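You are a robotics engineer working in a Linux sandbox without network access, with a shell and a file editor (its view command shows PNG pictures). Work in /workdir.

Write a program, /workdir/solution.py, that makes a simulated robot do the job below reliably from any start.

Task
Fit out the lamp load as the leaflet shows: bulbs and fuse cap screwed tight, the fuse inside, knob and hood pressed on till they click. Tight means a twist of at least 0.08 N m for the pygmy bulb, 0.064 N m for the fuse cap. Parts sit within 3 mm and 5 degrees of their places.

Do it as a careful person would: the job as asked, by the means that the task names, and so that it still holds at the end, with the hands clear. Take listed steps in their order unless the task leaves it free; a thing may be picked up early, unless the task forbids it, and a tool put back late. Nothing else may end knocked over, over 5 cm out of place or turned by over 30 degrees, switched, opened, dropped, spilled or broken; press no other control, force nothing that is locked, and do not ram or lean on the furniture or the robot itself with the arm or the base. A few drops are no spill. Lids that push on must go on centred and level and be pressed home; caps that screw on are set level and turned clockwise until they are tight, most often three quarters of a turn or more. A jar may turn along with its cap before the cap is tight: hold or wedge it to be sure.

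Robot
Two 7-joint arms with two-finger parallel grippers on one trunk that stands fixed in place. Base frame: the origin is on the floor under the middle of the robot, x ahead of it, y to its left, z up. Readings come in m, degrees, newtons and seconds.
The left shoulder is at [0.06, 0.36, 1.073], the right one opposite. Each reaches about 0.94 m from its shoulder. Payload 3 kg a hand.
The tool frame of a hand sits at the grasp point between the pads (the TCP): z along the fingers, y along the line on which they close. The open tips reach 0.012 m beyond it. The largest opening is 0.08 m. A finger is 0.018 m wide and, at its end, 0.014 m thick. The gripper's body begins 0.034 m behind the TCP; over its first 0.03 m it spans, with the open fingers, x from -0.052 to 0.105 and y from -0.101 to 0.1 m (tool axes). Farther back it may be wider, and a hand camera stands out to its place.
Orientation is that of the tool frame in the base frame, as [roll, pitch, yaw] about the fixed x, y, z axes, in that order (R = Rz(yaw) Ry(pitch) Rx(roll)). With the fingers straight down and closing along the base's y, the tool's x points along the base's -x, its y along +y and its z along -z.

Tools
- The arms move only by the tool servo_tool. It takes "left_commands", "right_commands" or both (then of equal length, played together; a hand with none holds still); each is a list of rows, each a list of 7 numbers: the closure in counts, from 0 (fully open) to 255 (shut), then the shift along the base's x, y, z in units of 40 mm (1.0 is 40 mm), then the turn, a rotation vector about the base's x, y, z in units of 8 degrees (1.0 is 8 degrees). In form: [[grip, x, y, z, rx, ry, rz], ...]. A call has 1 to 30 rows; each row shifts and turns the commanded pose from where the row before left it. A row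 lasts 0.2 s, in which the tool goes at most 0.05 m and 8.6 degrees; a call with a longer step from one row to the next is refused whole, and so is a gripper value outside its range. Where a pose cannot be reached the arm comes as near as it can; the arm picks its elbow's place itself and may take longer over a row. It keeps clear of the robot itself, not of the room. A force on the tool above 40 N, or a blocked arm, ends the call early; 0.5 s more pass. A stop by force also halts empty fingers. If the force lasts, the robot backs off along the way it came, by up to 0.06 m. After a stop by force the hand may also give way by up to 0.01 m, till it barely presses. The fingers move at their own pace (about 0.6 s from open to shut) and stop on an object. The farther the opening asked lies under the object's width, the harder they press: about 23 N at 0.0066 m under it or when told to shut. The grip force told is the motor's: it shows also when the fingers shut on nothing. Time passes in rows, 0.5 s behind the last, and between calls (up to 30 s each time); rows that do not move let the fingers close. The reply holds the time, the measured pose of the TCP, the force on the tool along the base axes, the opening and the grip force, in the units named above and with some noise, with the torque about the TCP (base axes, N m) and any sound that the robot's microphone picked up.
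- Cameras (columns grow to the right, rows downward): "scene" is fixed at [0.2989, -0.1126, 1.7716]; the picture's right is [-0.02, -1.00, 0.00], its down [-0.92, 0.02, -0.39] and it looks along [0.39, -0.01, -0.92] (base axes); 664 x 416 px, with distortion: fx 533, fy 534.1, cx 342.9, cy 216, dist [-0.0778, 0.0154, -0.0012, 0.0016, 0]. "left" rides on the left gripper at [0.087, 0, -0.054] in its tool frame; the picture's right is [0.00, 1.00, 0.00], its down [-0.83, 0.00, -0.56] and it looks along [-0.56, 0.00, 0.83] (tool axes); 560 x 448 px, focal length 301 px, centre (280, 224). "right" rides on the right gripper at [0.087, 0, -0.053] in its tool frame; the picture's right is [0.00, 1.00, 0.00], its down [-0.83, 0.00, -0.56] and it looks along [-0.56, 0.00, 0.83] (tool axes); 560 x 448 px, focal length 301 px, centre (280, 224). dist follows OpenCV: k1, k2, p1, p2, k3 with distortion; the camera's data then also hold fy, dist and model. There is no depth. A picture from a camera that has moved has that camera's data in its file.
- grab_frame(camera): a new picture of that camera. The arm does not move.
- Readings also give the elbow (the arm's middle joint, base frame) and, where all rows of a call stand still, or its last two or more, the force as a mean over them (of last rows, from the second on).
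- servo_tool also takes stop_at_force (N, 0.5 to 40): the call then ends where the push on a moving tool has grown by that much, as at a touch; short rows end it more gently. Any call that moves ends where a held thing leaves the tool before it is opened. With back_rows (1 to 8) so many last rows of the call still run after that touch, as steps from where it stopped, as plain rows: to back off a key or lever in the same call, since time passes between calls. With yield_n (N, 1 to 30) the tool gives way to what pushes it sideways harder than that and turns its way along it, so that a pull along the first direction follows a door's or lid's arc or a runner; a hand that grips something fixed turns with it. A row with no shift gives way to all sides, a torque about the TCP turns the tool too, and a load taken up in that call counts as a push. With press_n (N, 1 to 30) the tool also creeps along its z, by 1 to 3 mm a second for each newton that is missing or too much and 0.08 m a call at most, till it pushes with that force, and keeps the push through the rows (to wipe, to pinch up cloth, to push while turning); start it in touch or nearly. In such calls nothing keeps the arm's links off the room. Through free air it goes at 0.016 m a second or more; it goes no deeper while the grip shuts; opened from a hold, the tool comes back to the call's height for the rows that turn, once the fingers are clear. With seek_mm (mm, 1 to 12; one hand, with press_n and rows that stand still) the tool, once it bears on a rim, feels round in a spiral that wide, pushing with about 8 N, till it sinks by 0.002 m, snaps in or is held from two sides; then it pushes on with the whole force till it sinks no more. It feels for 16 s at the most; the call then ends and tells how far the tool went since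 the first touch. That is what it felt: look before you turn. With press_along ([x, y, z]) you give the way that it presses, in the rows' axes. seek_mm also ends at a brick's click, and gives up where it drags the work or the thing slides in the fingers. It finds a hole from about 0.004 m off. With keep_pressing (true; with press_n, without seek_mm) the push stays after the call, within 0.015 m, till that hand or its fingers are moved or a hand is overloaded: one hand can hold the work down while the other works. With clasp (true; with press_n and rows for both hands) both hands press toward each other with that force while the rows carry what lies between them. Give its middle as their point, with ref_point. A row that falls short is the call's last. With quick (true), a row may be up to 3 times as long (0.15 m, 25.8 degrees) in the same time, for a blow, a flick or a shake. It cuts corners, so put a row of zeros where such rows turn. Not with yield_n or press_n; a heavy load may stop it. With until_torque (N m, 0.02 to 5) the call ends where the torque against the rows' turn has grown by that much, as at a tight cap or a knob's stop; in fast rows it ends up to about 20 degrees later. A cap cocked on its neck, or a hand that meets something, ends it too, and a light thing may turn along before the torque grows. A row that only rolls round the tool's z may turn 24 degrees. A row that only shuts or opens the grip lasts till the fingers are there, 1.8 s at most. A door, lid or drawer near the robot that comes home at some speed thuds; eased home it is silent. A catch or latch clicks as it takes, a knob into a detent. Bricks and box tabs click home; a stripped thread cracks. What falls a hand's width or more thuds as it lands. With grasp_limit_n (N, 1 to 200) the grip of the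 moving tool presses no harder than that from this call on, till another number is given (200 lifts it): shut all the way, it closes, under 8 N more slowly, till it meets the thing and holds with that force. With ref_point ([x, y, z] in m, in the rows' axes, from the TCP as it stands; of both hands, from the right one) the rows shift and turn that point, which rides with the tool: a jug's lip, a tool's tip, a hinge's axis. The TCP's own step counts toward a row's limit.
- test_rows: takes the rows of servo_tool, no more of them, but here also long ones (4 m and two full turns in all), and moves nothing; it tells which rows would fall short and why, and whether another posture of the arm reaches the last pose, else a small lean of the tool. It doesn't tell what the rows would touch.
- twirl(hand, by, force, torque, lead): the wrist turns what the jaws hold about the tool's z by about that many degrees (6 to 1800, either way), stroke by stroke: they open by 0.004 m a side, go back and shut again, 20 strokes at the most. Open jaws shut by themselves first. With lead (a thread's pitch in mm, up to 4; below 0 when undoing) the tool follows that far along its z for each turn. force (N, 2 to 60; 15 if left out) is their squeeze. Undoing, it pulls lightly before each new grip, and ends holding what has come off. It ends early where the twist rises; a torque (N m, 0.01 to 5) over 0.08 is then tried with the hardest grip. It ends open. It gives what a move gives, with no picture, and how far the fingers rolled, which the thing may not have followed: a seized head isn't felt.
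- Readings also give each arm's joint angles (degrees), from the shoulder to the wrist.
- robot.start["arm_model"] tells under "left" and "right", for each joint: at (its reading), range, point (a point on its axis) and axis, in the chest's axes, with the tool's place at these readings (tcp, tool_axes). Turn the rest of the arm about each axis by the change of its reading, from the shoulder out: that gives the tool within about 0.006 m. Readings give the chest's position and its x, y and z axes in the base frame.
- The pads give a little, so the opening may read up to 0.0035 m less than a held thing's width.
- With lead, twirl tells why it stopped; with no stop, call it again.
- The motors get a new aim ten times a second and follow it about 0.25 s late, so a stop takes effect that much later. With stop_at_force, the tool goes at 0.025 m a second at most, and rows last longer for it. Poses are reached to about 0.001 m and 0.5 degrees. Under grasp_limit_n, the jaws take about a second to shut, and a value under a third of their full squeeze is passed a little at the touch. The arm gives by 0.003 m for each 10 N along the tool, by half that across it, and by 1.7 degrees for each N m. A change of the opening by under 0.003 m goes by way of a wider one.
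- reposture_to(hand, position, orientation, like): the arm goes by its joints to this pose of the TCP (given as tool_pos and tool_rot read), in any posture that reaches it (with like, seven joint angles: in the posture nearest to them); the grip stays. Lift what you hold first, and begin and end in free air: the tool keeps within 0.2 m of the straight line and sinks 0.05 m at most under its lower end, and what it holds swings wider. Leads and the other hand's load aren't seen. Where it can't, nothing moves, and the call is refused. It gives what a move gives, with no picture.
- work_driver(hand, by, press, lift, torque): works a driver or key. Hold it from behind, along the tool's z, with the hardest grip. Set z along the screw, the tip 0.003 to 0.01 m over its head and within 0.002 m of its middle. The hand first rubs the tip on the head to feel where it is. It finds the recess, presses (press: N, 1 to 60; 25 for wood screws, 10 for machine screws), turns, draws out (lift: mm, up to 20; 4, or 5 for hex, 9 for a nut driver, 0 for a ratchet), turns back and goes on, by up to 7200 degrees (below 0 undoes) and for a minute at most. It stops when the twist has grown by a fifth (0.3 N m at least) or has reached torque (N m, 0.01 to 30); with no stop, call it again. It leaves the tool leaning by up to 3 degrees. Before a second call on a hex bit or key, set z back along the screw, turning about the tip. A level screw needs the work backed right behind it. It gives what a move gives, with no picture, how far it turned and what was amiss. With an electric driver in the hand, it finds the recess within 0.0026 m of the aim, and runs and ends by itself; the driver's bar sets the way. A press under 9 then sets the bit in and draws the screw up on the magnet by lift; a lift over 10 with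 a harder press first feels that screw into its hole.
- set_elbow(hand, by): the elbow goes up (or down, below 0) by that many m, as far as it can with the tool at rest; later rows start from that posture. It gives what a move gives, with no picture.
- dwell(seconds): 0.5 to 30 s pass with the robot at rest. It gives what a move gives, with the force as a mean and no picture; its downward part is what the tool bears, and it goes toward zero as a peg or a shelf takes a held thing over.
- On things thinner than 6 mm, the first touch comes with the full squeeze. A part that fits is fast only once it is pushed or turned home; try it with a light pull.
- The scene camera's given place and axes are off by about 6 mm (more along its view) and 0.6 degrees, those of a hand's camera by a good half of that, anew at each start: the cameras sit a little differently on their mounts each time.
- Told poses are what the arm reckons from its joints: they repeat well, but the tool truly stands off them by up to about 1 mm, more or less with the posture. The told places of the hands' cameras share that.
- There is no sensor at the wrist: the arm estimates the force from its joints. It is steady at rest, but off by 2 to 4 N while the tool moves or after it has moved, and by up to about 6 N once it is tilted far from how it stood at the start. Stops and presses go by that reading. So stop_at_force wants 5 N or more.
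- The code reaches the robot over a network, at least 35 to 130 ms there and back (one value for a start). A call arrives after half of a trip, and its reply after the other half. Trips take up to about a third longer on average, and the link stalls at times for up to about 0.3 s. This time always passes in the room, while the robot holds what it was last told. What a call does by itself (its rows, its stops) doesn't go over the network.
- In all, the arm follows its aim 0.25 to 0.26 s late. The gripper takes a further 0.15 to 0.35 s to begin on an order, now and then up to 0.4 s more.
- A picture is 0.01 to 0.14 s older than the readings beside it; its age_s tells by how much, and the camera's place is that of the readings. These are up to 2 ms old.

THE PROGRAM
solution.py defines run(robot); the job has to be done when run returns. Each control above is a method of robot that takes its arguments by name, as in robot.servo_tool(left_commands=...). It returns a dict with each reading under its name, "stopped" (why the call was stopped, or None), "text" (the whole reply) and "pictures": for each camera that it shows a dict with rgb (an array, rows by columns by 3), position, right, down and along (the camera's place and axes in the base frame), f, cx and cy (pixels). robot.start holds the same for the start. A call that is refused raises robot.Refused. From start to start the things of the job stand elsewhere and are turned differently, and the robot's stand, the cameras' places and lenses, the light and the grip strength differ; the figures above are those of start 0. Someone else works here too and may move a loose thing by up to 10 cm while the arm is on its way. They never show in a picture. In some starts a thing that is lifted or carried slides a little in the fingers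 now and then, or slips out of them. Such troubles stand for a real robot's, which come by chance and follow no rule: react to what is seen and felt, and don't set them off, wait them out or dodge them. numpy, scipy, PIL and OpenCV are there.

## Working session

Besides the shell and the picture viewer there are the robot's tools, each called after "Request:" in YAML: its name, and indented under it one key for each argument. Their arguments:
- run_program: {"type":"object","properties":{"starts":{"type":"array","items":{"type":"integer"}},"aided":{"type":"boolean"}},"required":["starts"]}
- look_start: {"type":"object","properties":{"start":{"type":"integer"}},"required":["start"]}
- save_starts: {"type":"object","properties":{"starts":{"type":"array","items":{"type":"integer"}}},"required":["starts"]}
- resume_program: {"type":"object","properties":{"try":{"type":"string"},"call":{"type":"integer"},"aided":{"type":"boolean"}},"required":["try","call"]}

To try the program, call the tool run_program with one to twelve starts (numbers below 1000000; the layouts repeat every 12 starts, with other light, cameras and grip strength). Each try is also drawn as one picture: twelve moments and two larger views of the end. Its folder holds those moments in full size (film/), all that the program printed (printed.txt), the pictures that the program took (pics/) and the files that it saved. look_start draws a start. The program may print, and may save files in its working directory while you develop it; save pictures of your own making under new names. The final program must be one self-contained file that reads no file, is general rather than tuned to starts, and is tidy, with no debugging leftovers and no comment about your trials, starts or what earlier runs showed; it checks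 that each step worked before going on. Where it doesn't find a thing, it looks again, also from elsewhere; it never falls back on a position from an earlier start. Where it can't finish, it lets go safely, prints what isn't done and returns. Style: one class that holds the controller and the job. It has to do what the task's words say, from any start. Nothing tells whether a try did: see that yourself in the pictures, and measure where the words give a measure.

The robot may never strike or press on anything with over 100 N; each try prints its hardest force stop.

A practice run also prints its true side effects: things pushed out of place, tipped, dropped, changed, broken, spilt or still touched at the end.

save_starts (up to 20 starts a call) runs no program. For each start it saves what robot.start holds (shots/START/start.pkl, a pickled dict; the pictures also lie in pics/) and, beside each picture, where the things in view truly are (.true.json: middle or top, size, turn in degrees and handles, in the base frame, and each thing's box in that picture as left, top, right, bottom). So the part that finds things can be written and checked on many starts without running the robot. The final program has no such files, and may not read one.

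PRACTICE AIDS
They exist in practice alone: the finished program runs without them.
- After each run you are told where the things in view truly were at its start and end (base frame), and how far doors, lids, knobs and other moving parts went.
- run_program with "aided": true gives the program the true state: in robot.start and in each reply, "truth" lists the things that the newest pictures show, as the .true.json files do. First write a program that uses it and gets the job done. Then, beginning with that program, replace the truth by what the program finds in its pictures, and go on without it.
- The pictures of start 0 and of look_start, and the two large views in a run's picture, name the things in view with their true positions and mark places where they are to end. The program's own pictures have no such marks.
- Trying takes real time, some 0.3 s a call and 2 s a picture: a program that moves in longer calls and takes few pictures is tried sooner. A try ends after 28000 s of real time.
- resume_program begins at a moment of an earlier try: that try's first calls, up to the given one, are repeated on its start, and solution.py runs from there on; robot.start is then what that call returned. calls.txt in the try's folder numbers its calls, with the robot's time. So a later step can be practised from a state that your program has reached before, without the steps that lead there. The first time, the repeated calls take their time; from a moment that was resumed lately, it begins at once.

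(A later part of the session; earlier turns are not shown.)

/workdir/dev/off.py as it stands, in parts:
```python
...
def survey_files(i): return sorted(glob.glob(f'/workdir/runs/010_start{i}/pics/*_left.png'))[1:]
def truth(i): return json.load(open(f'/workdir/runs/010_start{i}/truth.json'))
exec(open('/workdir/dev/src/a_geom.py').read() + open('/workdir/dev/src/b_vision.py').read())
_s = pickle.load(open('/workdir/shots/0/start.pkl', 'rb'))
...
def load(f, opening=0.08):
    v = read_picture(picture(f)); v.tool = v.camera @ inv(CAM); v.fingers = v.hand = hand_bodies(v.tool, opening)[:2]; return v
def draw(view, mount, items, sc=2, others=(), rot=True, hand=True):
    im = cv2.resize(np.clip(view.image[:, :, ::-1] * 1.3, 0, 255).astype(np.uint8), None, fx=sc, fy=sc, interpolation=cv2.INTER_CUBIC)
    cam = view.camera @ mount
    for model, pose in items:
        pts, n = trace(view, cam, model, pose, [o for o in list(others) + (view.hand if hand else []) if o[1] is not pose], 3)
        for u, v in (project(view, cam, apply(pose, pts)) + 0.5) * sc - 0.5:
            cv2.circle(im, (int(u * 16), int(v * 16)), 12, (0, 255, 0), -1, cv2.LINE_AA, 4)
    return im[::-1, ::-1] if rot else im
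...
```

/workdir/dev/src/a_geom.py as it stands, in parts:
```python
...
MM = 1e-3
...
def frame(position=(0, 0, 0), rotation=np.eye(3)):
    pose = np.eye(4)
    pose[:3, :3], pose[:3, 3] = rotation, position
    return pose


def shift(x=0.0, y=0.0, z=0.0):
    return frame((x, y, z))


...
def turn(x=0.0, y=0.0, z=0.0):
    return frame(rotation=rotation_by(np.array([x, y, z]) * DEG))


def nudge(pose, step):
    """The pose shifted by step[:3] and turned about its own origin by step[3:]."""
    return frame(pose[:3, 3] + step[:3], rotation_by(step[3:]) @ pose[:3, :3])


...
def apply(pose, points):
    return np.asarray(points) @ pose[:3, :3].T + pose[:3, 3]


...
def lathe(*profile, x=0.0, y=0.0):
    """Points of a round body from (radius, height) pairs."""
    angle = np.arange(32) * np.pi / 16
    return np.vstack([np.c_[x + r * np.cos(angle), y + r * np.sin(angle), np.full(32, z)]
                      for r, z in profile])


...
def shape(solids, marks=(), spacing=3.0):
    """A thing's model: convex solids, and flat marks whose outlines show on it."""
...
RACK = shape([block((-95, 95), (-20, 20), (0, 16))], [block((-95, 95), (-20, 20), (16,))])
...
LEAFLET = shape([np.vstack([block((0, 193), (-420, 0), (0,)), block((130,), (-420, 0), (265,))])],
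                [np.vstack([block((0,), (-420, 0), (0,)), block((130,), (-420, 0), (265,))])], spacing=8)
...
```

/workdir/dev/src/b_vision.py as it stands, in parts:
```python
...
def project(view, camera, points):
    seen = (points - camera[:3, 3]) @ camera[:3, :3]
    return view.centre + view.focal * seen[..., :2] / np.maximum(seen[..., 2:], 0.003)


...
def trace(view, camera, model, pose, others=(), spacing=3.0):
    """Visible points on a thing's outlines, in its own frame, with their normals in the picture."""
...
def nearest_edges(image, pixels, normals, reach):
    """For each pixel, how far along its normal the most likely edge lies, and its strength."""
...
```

View /tmp/a.png

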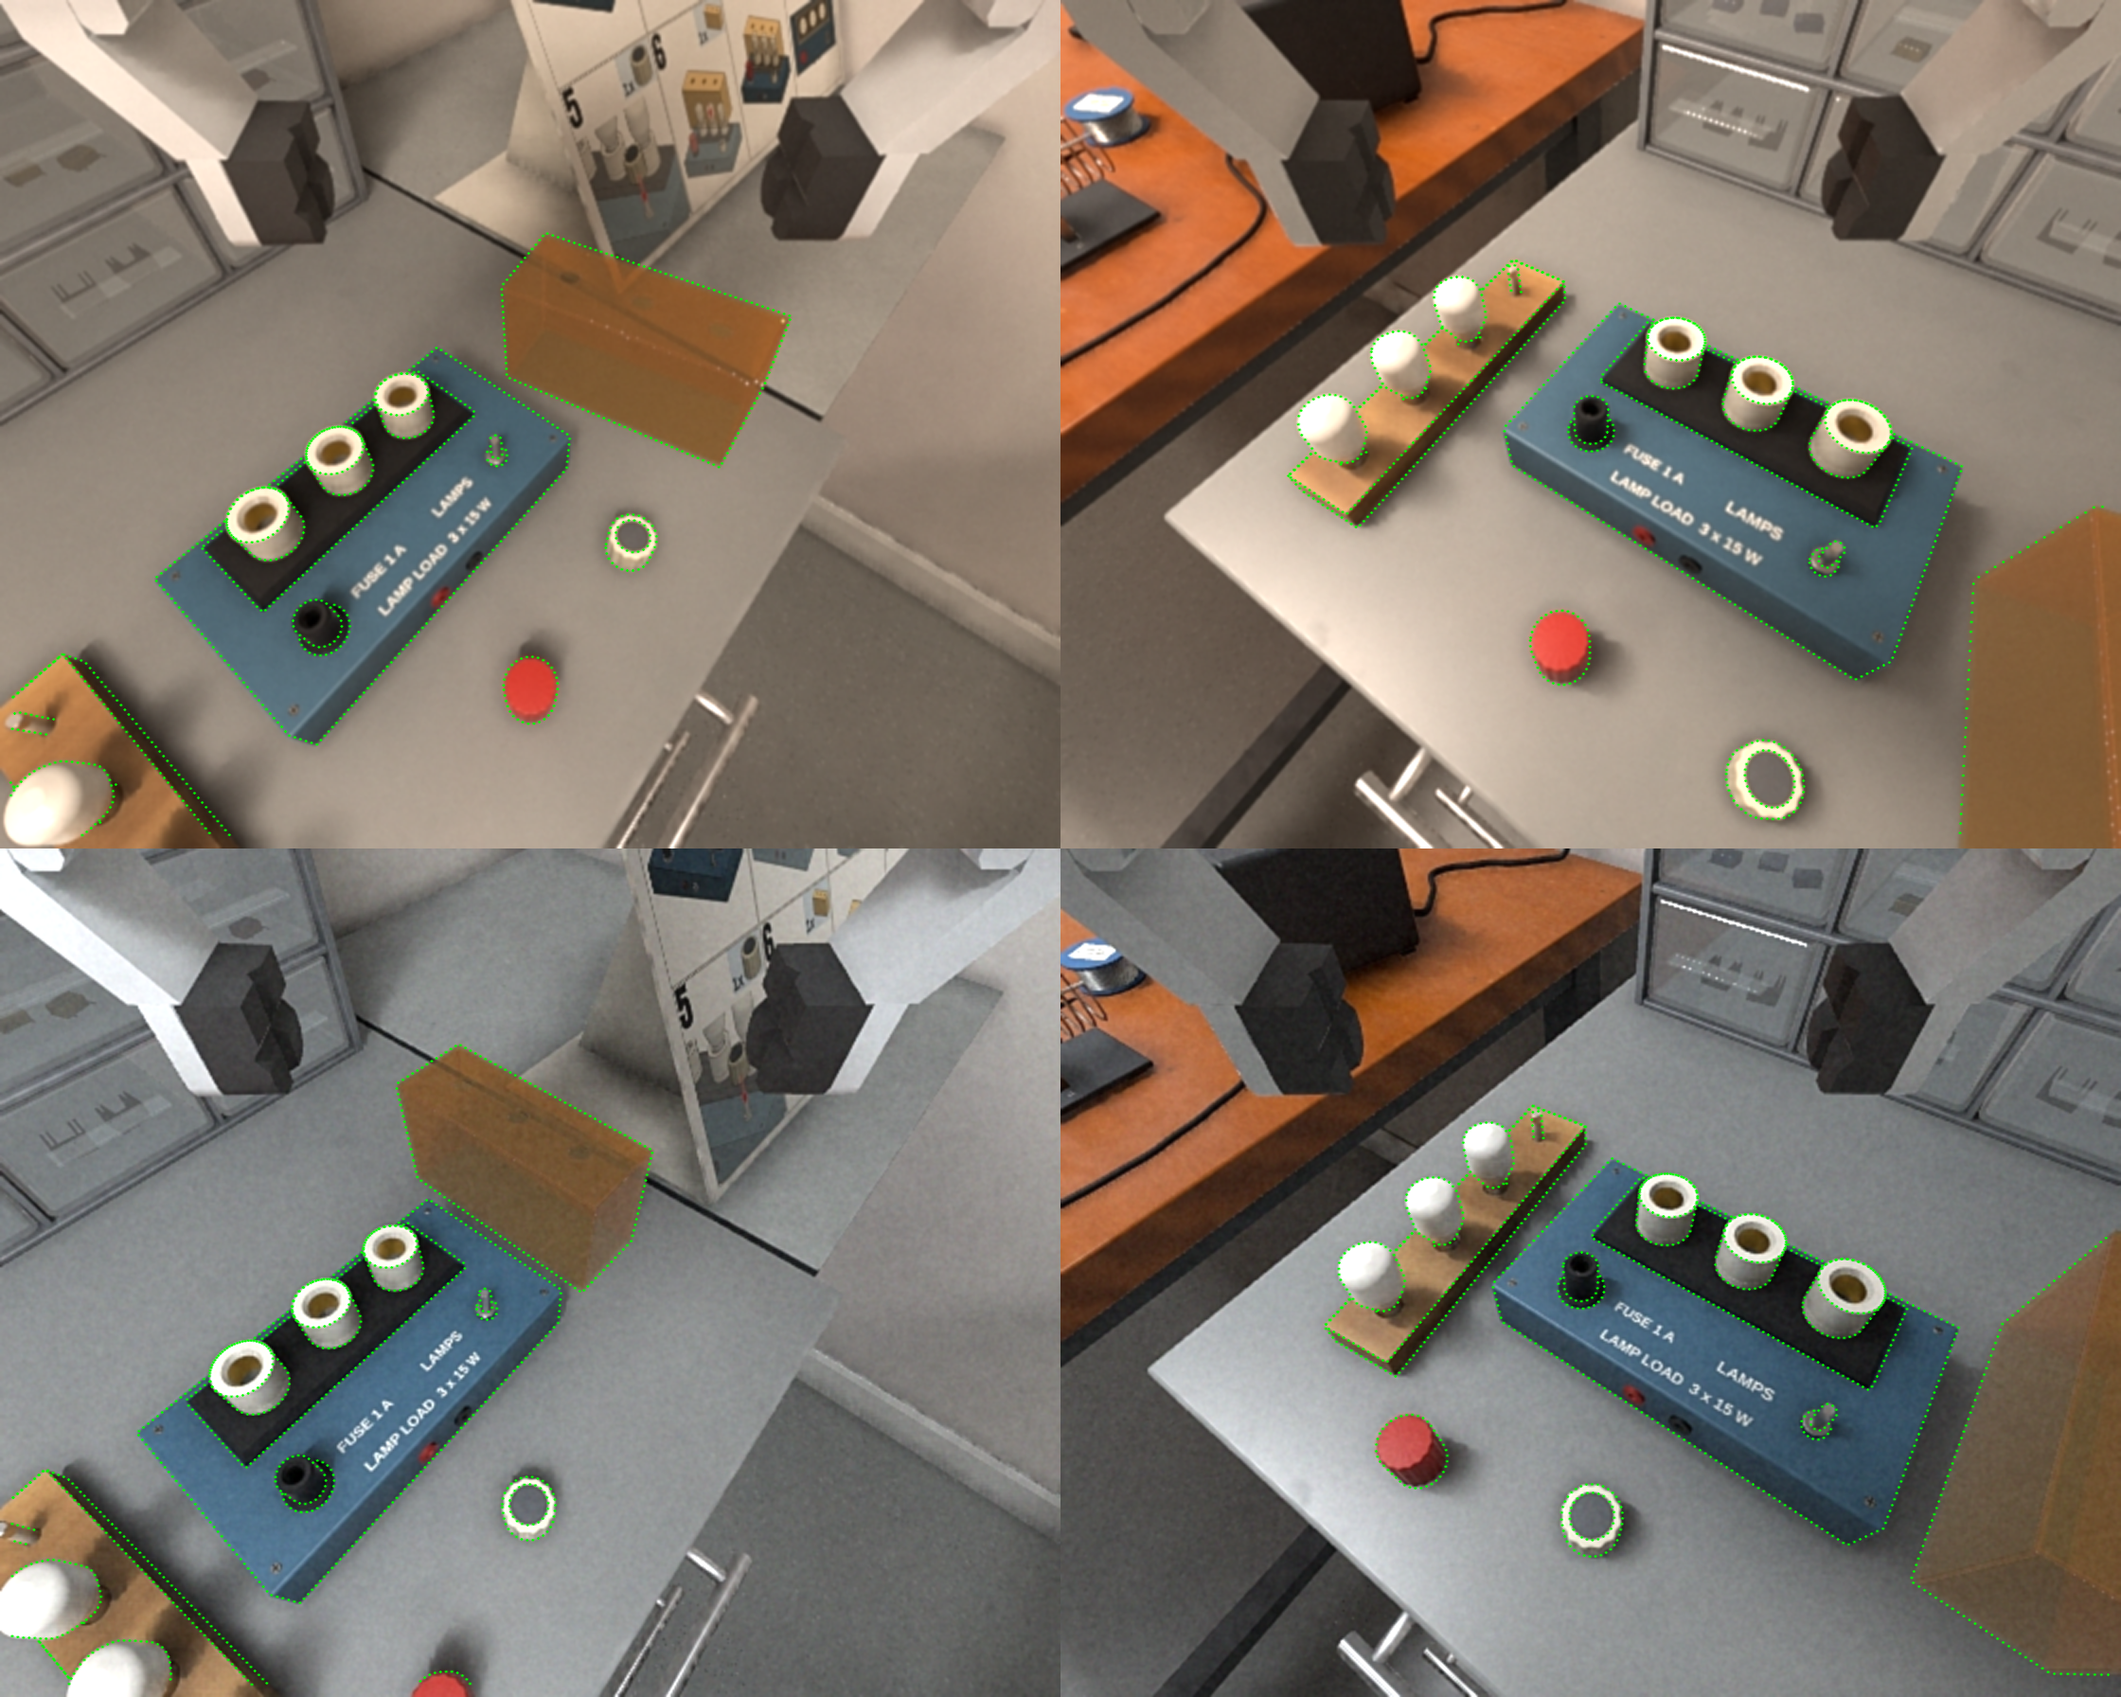

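```bash
cd /workdir/dev; cat > t4.py <<'E'
from off import *
cal = pickle.load(open('cal.pkl', 'rb')); case, mount = cal[0]; z = case[2, 3]
R = '/workdir/runs/'
S = [load(f) for f in survey_files(0)]
def dims(make, q, pose, static, held, others, sig=1.0):
    """static views: part at pose; held views: (view, ref view) part fixed to the tool"""
    q = np.array(q, float); x = np.zeros(3)
    for reach in (5, 4, 3, 2, 2, 2):
        def offs(q, x, want=False):
            m = make(q); out = []
            p = nudge(pose, np.r_[x * MM, 0, 0, 0])
            for k, (v, ref) in enumerate([(v, v) for v in static] + held):
                pp = v.tool @ inv(ref.tool) @ p; cam = v.camera @ mount
                if want:
                    pts, n = trace(v, cam, m, pp, v.fingers + (others if v is ref else []), 2)
                    px = project(v, cam, apply(pp, pts)); o, g = nearest_edges(v.image, px, n, reach)
                    own = np.argmin([[abs((n[j] * (px[j] - 0)).sum() - (project(v, cam, apply(pp, pc)) @ n[j]).max()) for pc in m.outlines] for j in range(len(px))], 1) if len(px) else []
                    out.append((n, ((px + o[:, None] * n) * n).sum(1), g > 6, own))
                else:
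                    n, d, ok, own = obs[k]
                    if len(n): out.append((np.array([(project(v, cam, apply(pp, pc)) @ n.T).max(0) for pc in m.outlines])[own, np.arange(len(n))] - d)[ok])
            return out
        obs = offs(q, x, True); q0 = q.copy()
        s = least_squares(lambda y: np.concatenate(offs(y[3:], y[:3]) + [(y[3:] - q0) / sig, y[:3] / (2, 2, 0.05)]), np.r_[x, q], loss='soft_l1', f_scale=0.3, max_nfev=6)
        x, q = s.x[:3], s.x[3:]
    print(q.round(2), x.round(2), np.median(np.abs(s.fun)).round(2))
    p = nudge(pose, np.r_[x * MM, 0, 0, 0])
    return [draw(v, mount, [(make(q), v.tool @ inv(ref.tool) @ p)], 4, others if v is ref else [])[40:900, 800:1400] for v, ref in [(static[-1], static[-1])] + held[:1]]
def sh(solids, marks=()):
    solids = [np.asarray(p) * MM for p in solids]
    return Record(outlines=solids + [np.asarray(p) * MM for p in marks], planes=[ConvexHull(p).equations for p in solids], bounds=[(p.min(0), p.max(0)) for p in solids])
ims = []
a = [load(R + '005_start0/a%d.pkl' % k, w) for k, w in enumerate((0.05, 0.05, .0255, .0255, .0255, .0255))]
rack = (RACK, frame((0.7664, 0.2205, z)) @ turn(z=2))
ims += dims(lambda q: sh([lathe((q[0], q[1]), (q[2], q[3]), (q[2], q[4]), (q[5], 50), (q[6], 52.5), (2, q[7])), lathe((q[8], 0), (q[9], q[10]), (q[9], q[1]))]),
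     [6.6, 18, 12.75, 31, 46, 11.5, 8, 54, 4.5, 6.6, 3.5], frame((0.6963, 0.2175, z + 0.004)), S + a[:2], [(a[k], a[2]) for k in (3, 4, 5)], [rack])
f = [load(R + '008_start0/f%d.pkl' % k, w) for k, w in enumerate((0.02, 0.02, .006, .006, .006))]
ims += dims(lambda q: sh([lathe((q[0], q[1]), (q[0], q[2]))]), [3, 0, 32], frame((0.837, 0.2235, z + 0.004)), S + f[:2], [(f[k], f[2]) for k in (3, 4)], [rack])
c = [load(R + '008_start0/c%d.pkl' % k, w) for k, w in enumerate((0.04, 0.04, .0235, .0235, .0235))]
ims += dims(lambda q: sh([lathe((q[0], q[1]), (q[2], q[3]))]), [12, 0, 12, 27], frame((0.6818, 0.0757, z)), S + c[:2], [(c[k], c[2]) for k in (3, 4)], [])
c = [load(R + '009_start0/k%d.pkl' % k, w) for k, w in enumerate((0.04, 0.04, .024, .024, .024))]
ims += dims(lambda q: sh([lathe((q[0], q[1]), (q[2], q[3]))], [lathe((q[4], q[5]))]), [12.4, 0, 12.4, 18, 9, 18], frame((0.6873, -0.0155, z)), S + c[:2], [(c[k], c[2]) for k in (3, 4)], [])
cv2.imwrite('/tmp/a.png', np.vstack([np.hstack(ims[:4]), np.hstack(ims[4:])]))
E
python3 t4.py
```

```text
Traceback (most recent call last):
  File "/workdir/dev/t4.py", line 35, in <module>
    ims += dims(lambda q: sh([lathe((q[0], q[1]), (q[2], q[3]), (q[2], q[4]), (q[5], 50), (q[6], 52.5), (2, q[7])), lathe((q[8], 0), (q[9], q[10]), (q[9], q[1]))]),
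           ~~~~^^^^^^^^^^^^^^^^^^^^^^^^^^^^^^^^^^^^^^^^^^^^^^^^^^^^^^^^^^^^^^^^^^^^^^^^^^^^^^^^^^^^^^^^^^^^^^^^^^^^^^^^^^^^^^^^^^^^^^^^^^^^^^^^^^^^^^^^^^^^^^^^^^^^^
  File "/workdir/dev/t4.py", line 23, in dims
    obs = offs(q, x, True); q0 = q.copy()
  File "/workdir/dev/t4.py", line 16, in offs
    px = project(v, cam, apply(pp, pts)); o, g = nearest_edges(v.image, px, n, reach)
                                                 ~~~~~~~~~~~~~^^^^^^^^^^^^^^^^^^^^^^^
  File "<string>", line 216, in nearest_edges
cv2.error: OpenCV(4.12.0) /io/opencv/modules/imgproc/src/imgwarp.cpp:1703: error: (-215:Assertion failed) !_map1.empty() in function 'remap'
```

View /tmp/a.png

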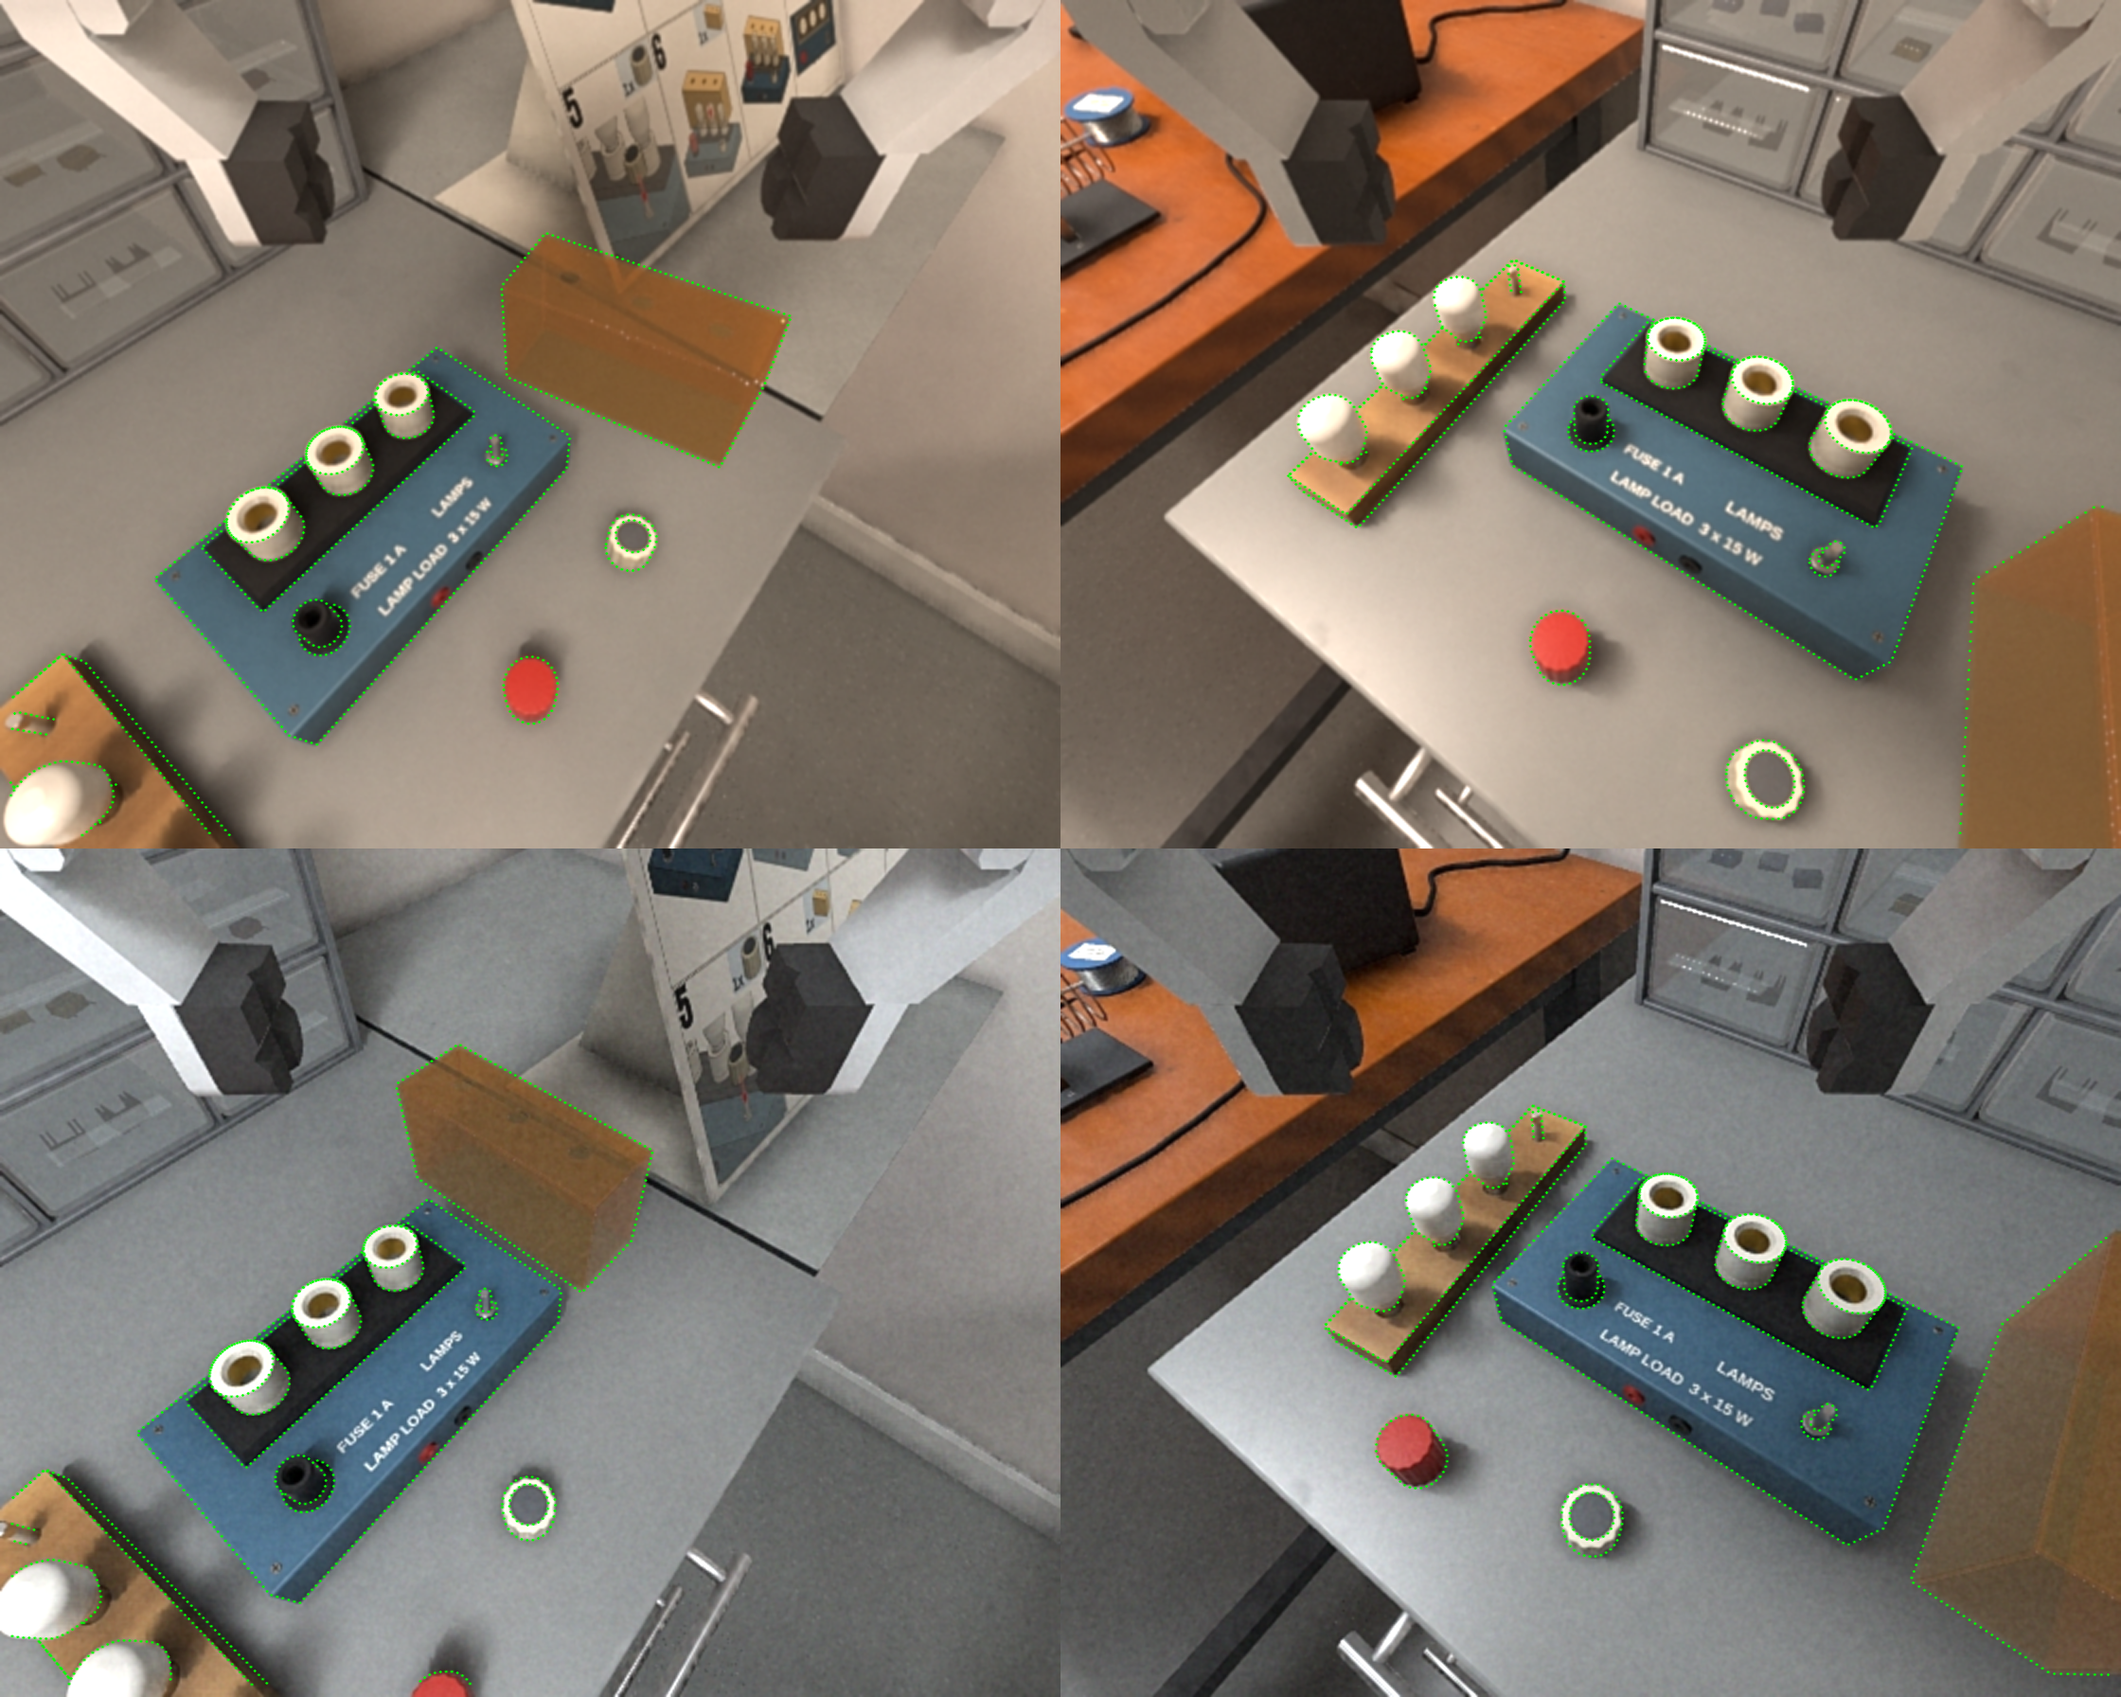

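```bash
cd /workdir/dev; python3 - <<'E'
s=open('t4.py').read()
s=s.replace("                    px = project(v, cam, apply(pp, pts)); o","                    if not len(pts): out.append((n, 0, 0, 0)); continue\n                    px = project(v, cam, apply(pp, pts)); o")
s=s.replace("cv2.imwrite('/tmp/a.png', np.vstack([np.hstack(ims[:4]), np.hstack(ims[4:])]))","cv2.imwrite('/tmp/a.png', cv2.resize(np.vstack([np.hstack(ims[:4]), np.hstack(ims[4:])]),None,fx=.7,fy=.7,interpolation=cv2.INTER_AREA))")
open('t4.py','w').write(s)
E
rm /tmp/a.png; python3 t4.py
```

```text
[ 7.26 18.99 13.11 31.74 46.26 11.03  7.32 53.92  3.01  6.61  4.07] [ 0.3  -0.01  0.02] 0.4
[ 2.9   0.19 31.04] [0.51 0.31 0.  ] 0.53
[11.46 -0.31 11.63 26.56] [-0.13  0.11 -0.  ] 0.37
[11.89 -0.53 12.25 17.16  9.09 17.91] [-0.04 -0.08 -0.  ] 0.4
```

View /tmp/a.png

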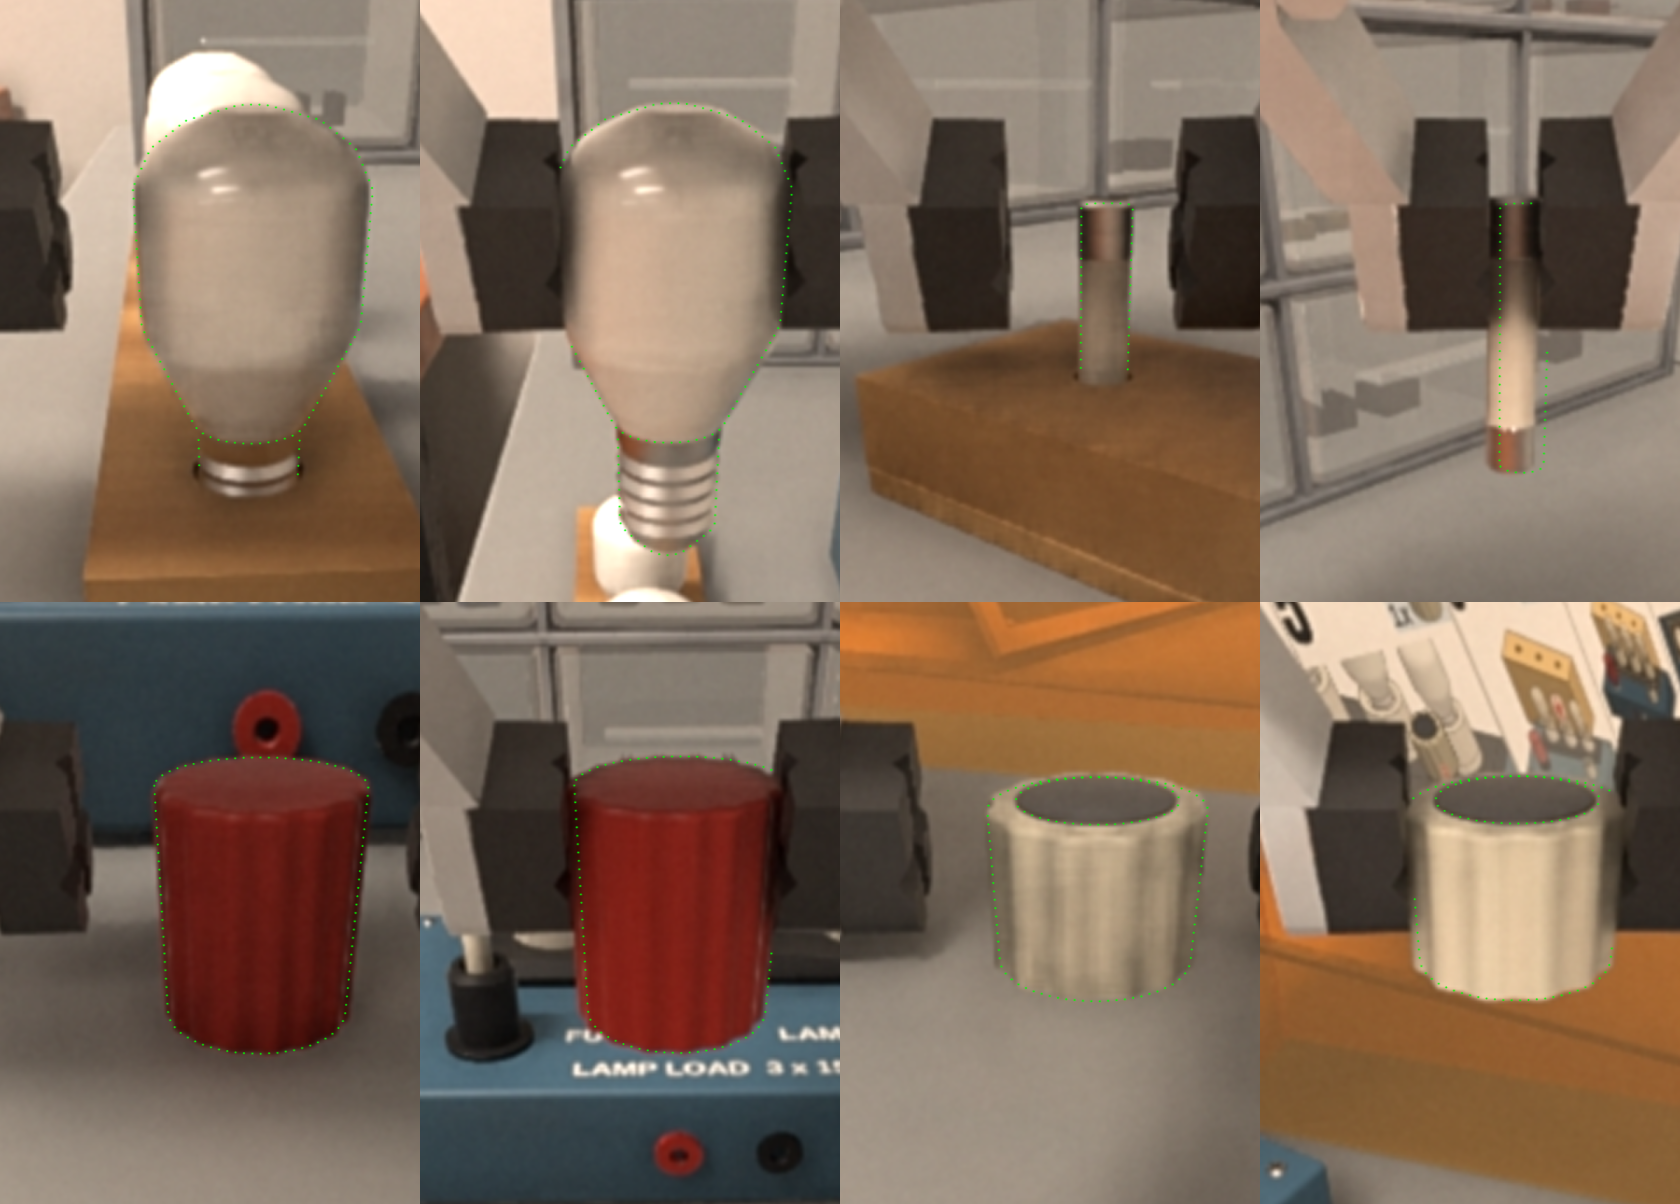

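```bash
cd /workdir/dev; python3 - <<'E'
s=open('t4.py').read()
s=s.replace("x = np.zeros(3)","x = np.zeros(4)").replace("np.r_[x * MM, 0, 0, 0]","np.r_[x[:3] * MM, 0, 0, 0]")
s=s.replace("pp = v.tool @ inv(ref.tool) @ p; cam","pp = v.tool @ shift(y=0 if v is ref else x[3] * MM) @ inv(ref.tool) @ p; cam")
s=s.replace("y[3:]","y[4:]").replace("y[:3] / (2, 2, 0.05)","y[:4] / (2, 2, 0.05, 2)").replace("y[:3])","y[:4])").replace("s.x[:3], s.x[3:]","s.x[:4], s.x[4:]")
s=s.replace("v.tool @ inv(ref.tool) @ p)]","v.tool @ shift(y=0 if v is ref else x[3] * MM) @ inv(ref.tool) @ p)]")
s=s.replace("sh([lathe((q[0], q[1]), (q[0], q[2]))]), [3, 0, 32]","sh([lathe((q[0], q[1]), (q[0], q[2]))], [lathe((q[0], q[3])), lathe((q[0], q[4]))]), [3, 0, 31.3, 5.5, 25.5]")
s=s.replace("sh([lathe((q[0], q[1]), (q[2], q[3]))]), [12, 0, 12, 27]","sh([lathe((q[0], q[1]), (q[2], q[3]))], [lathe((q[2], q[3]))]), [11.6, 0, 11.6, 26.6]")
open('t4.py','w').write(s)
E
rm /tmp/a.png; python3 t4.py
```

```text
[ 7.03 18.85 13.05 31.46 45.68 11.03  7.31 53.9   2.88  6.61  4.1 ] [ 0.35  0.1   0.   -0.22] 0.36
[ 3.04  0.38 30.9   6.11 25.85] [ 0.6   0.4  -0.   -0.51] 0.48
[11.61 -0.22 11.55 26.58] [-0.08  0.06 -0.    0.71] 0.32
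[11.93 -0.51 12.23 17.18  9.1  17.89] [-0.13 -0.13  0.01  0.42] 0.37
```

View /tmp/a.png

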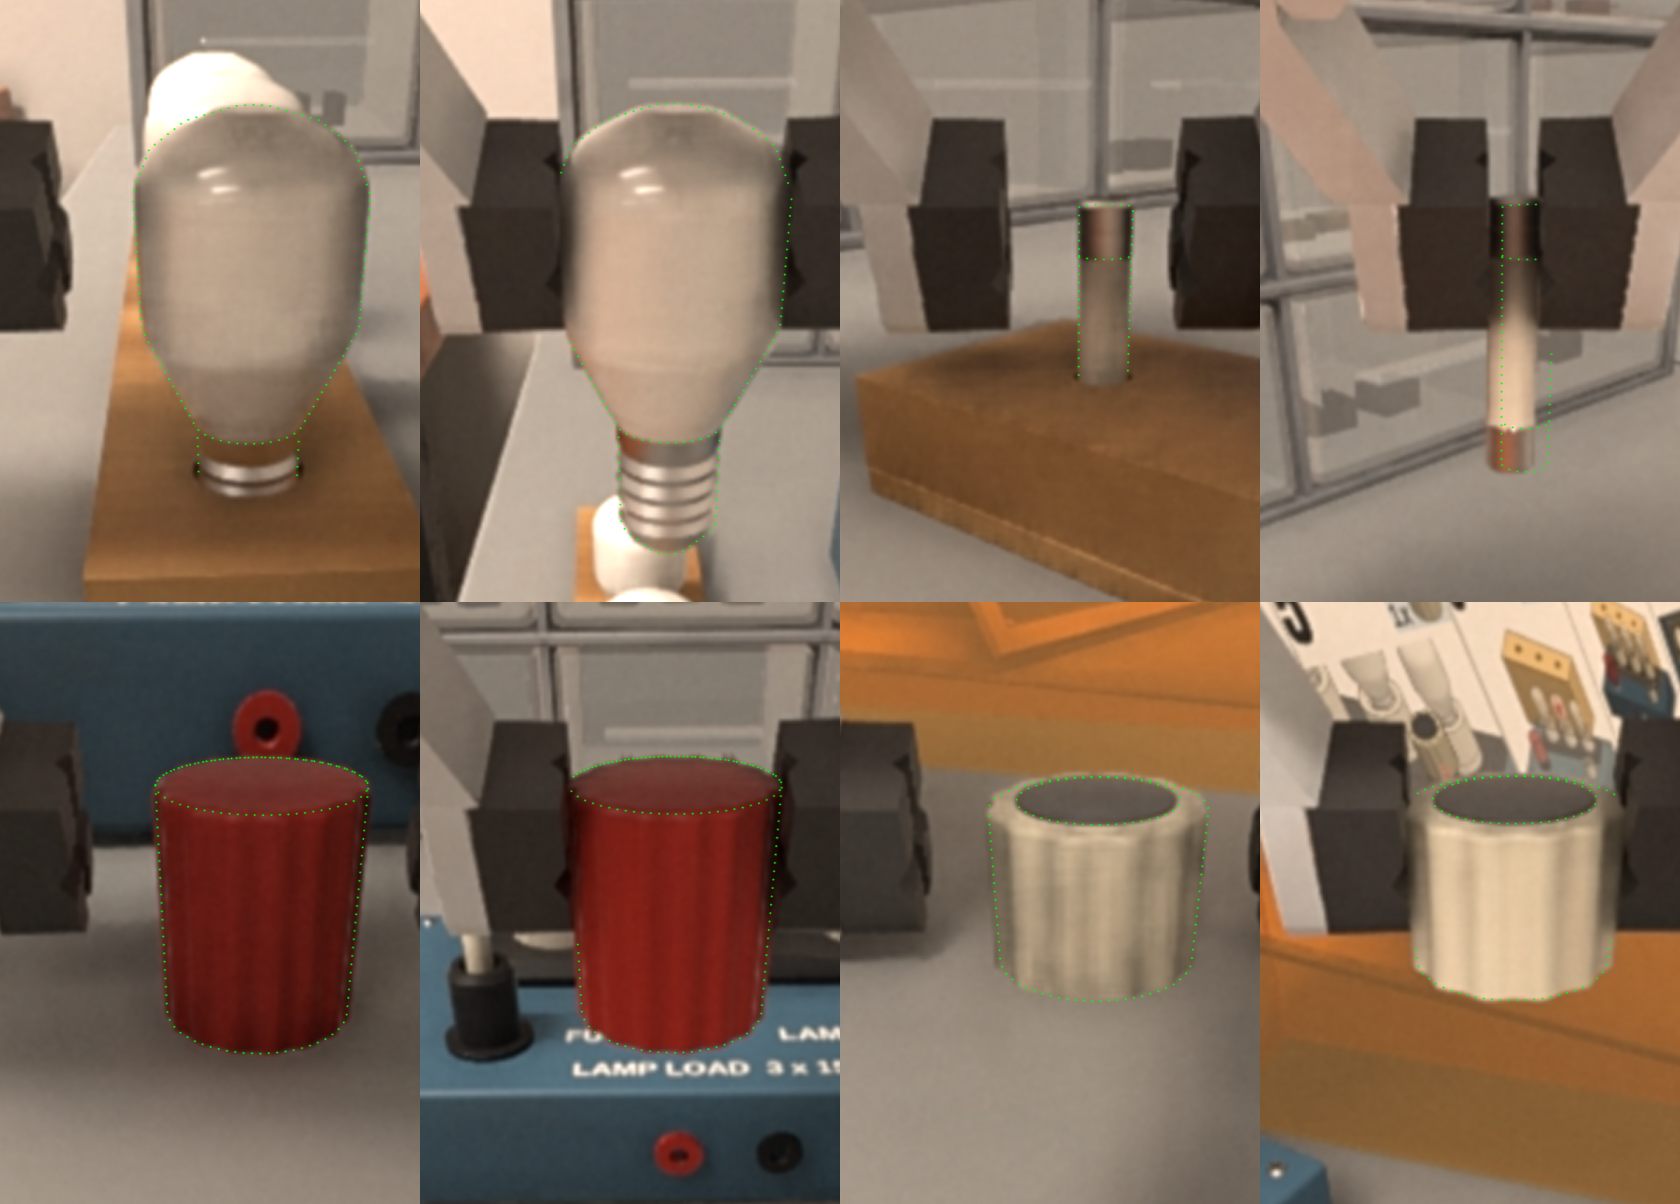

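```bash
cd /workdir/dev; python3 - <<'E'
s=open('src/a_geom.py').read()
a=s.index('BULB = ');b=s.index('HOOD = ')
s=s[:a]+'''BULB = shape([lathe((7, 18.8), (13, 31.5), (13, 45.7), (11, 50), (7.3, 52.5), (2, 53.9)),
              lathe((2.9, 0), (6.6, 4.1), (6.6, 18.8))])
FUSE = shape([lathe((3.05, 0), (3.05, 31.4))], [lathe((3.05, 6)), lathe((3.05, 25.7))], spacing=2)
CAP = shape([lathe((11.6, 0), (11.6, 26.7))], [lathe((11.6, 26.7))])
KNOB = shape([lathe((12.1, 0), (12.1, 17.5))], [lathe((9.1, 18))])
'''+s[b:]
open('src/a_geom.py','w').write(s)
E
cat > t5.py <<'E'
from off import *
cal = pickle.load(open('cal.pkl', 'rb'))
L = {1: (0.899, -0.383, -90), 3: (0.867, -0.382, -91), 10: (0.81, -0.384, -91), 11: (0.87, -0.384, -88)}
ims = []
for i in (3, 10):
    x, y, yaw = L[i]; case, mount = cal[i]
    p = frame((x, y, case[2, 3])) @ turn(z=yaw + 90) @ shift(-0.0965, 0.21)
    V = [load(f) for f in survey_files(i)]
    ims.append(np.hstack([draw(V[k], mount, [(LEAFLET, p)], 2)[:500, 300:] for k in (0, 1)]))
cv2.imwrite('/tmp/a.png', np.vstack(ims))
E
python3 t5.py
```

```text
(no output)
```

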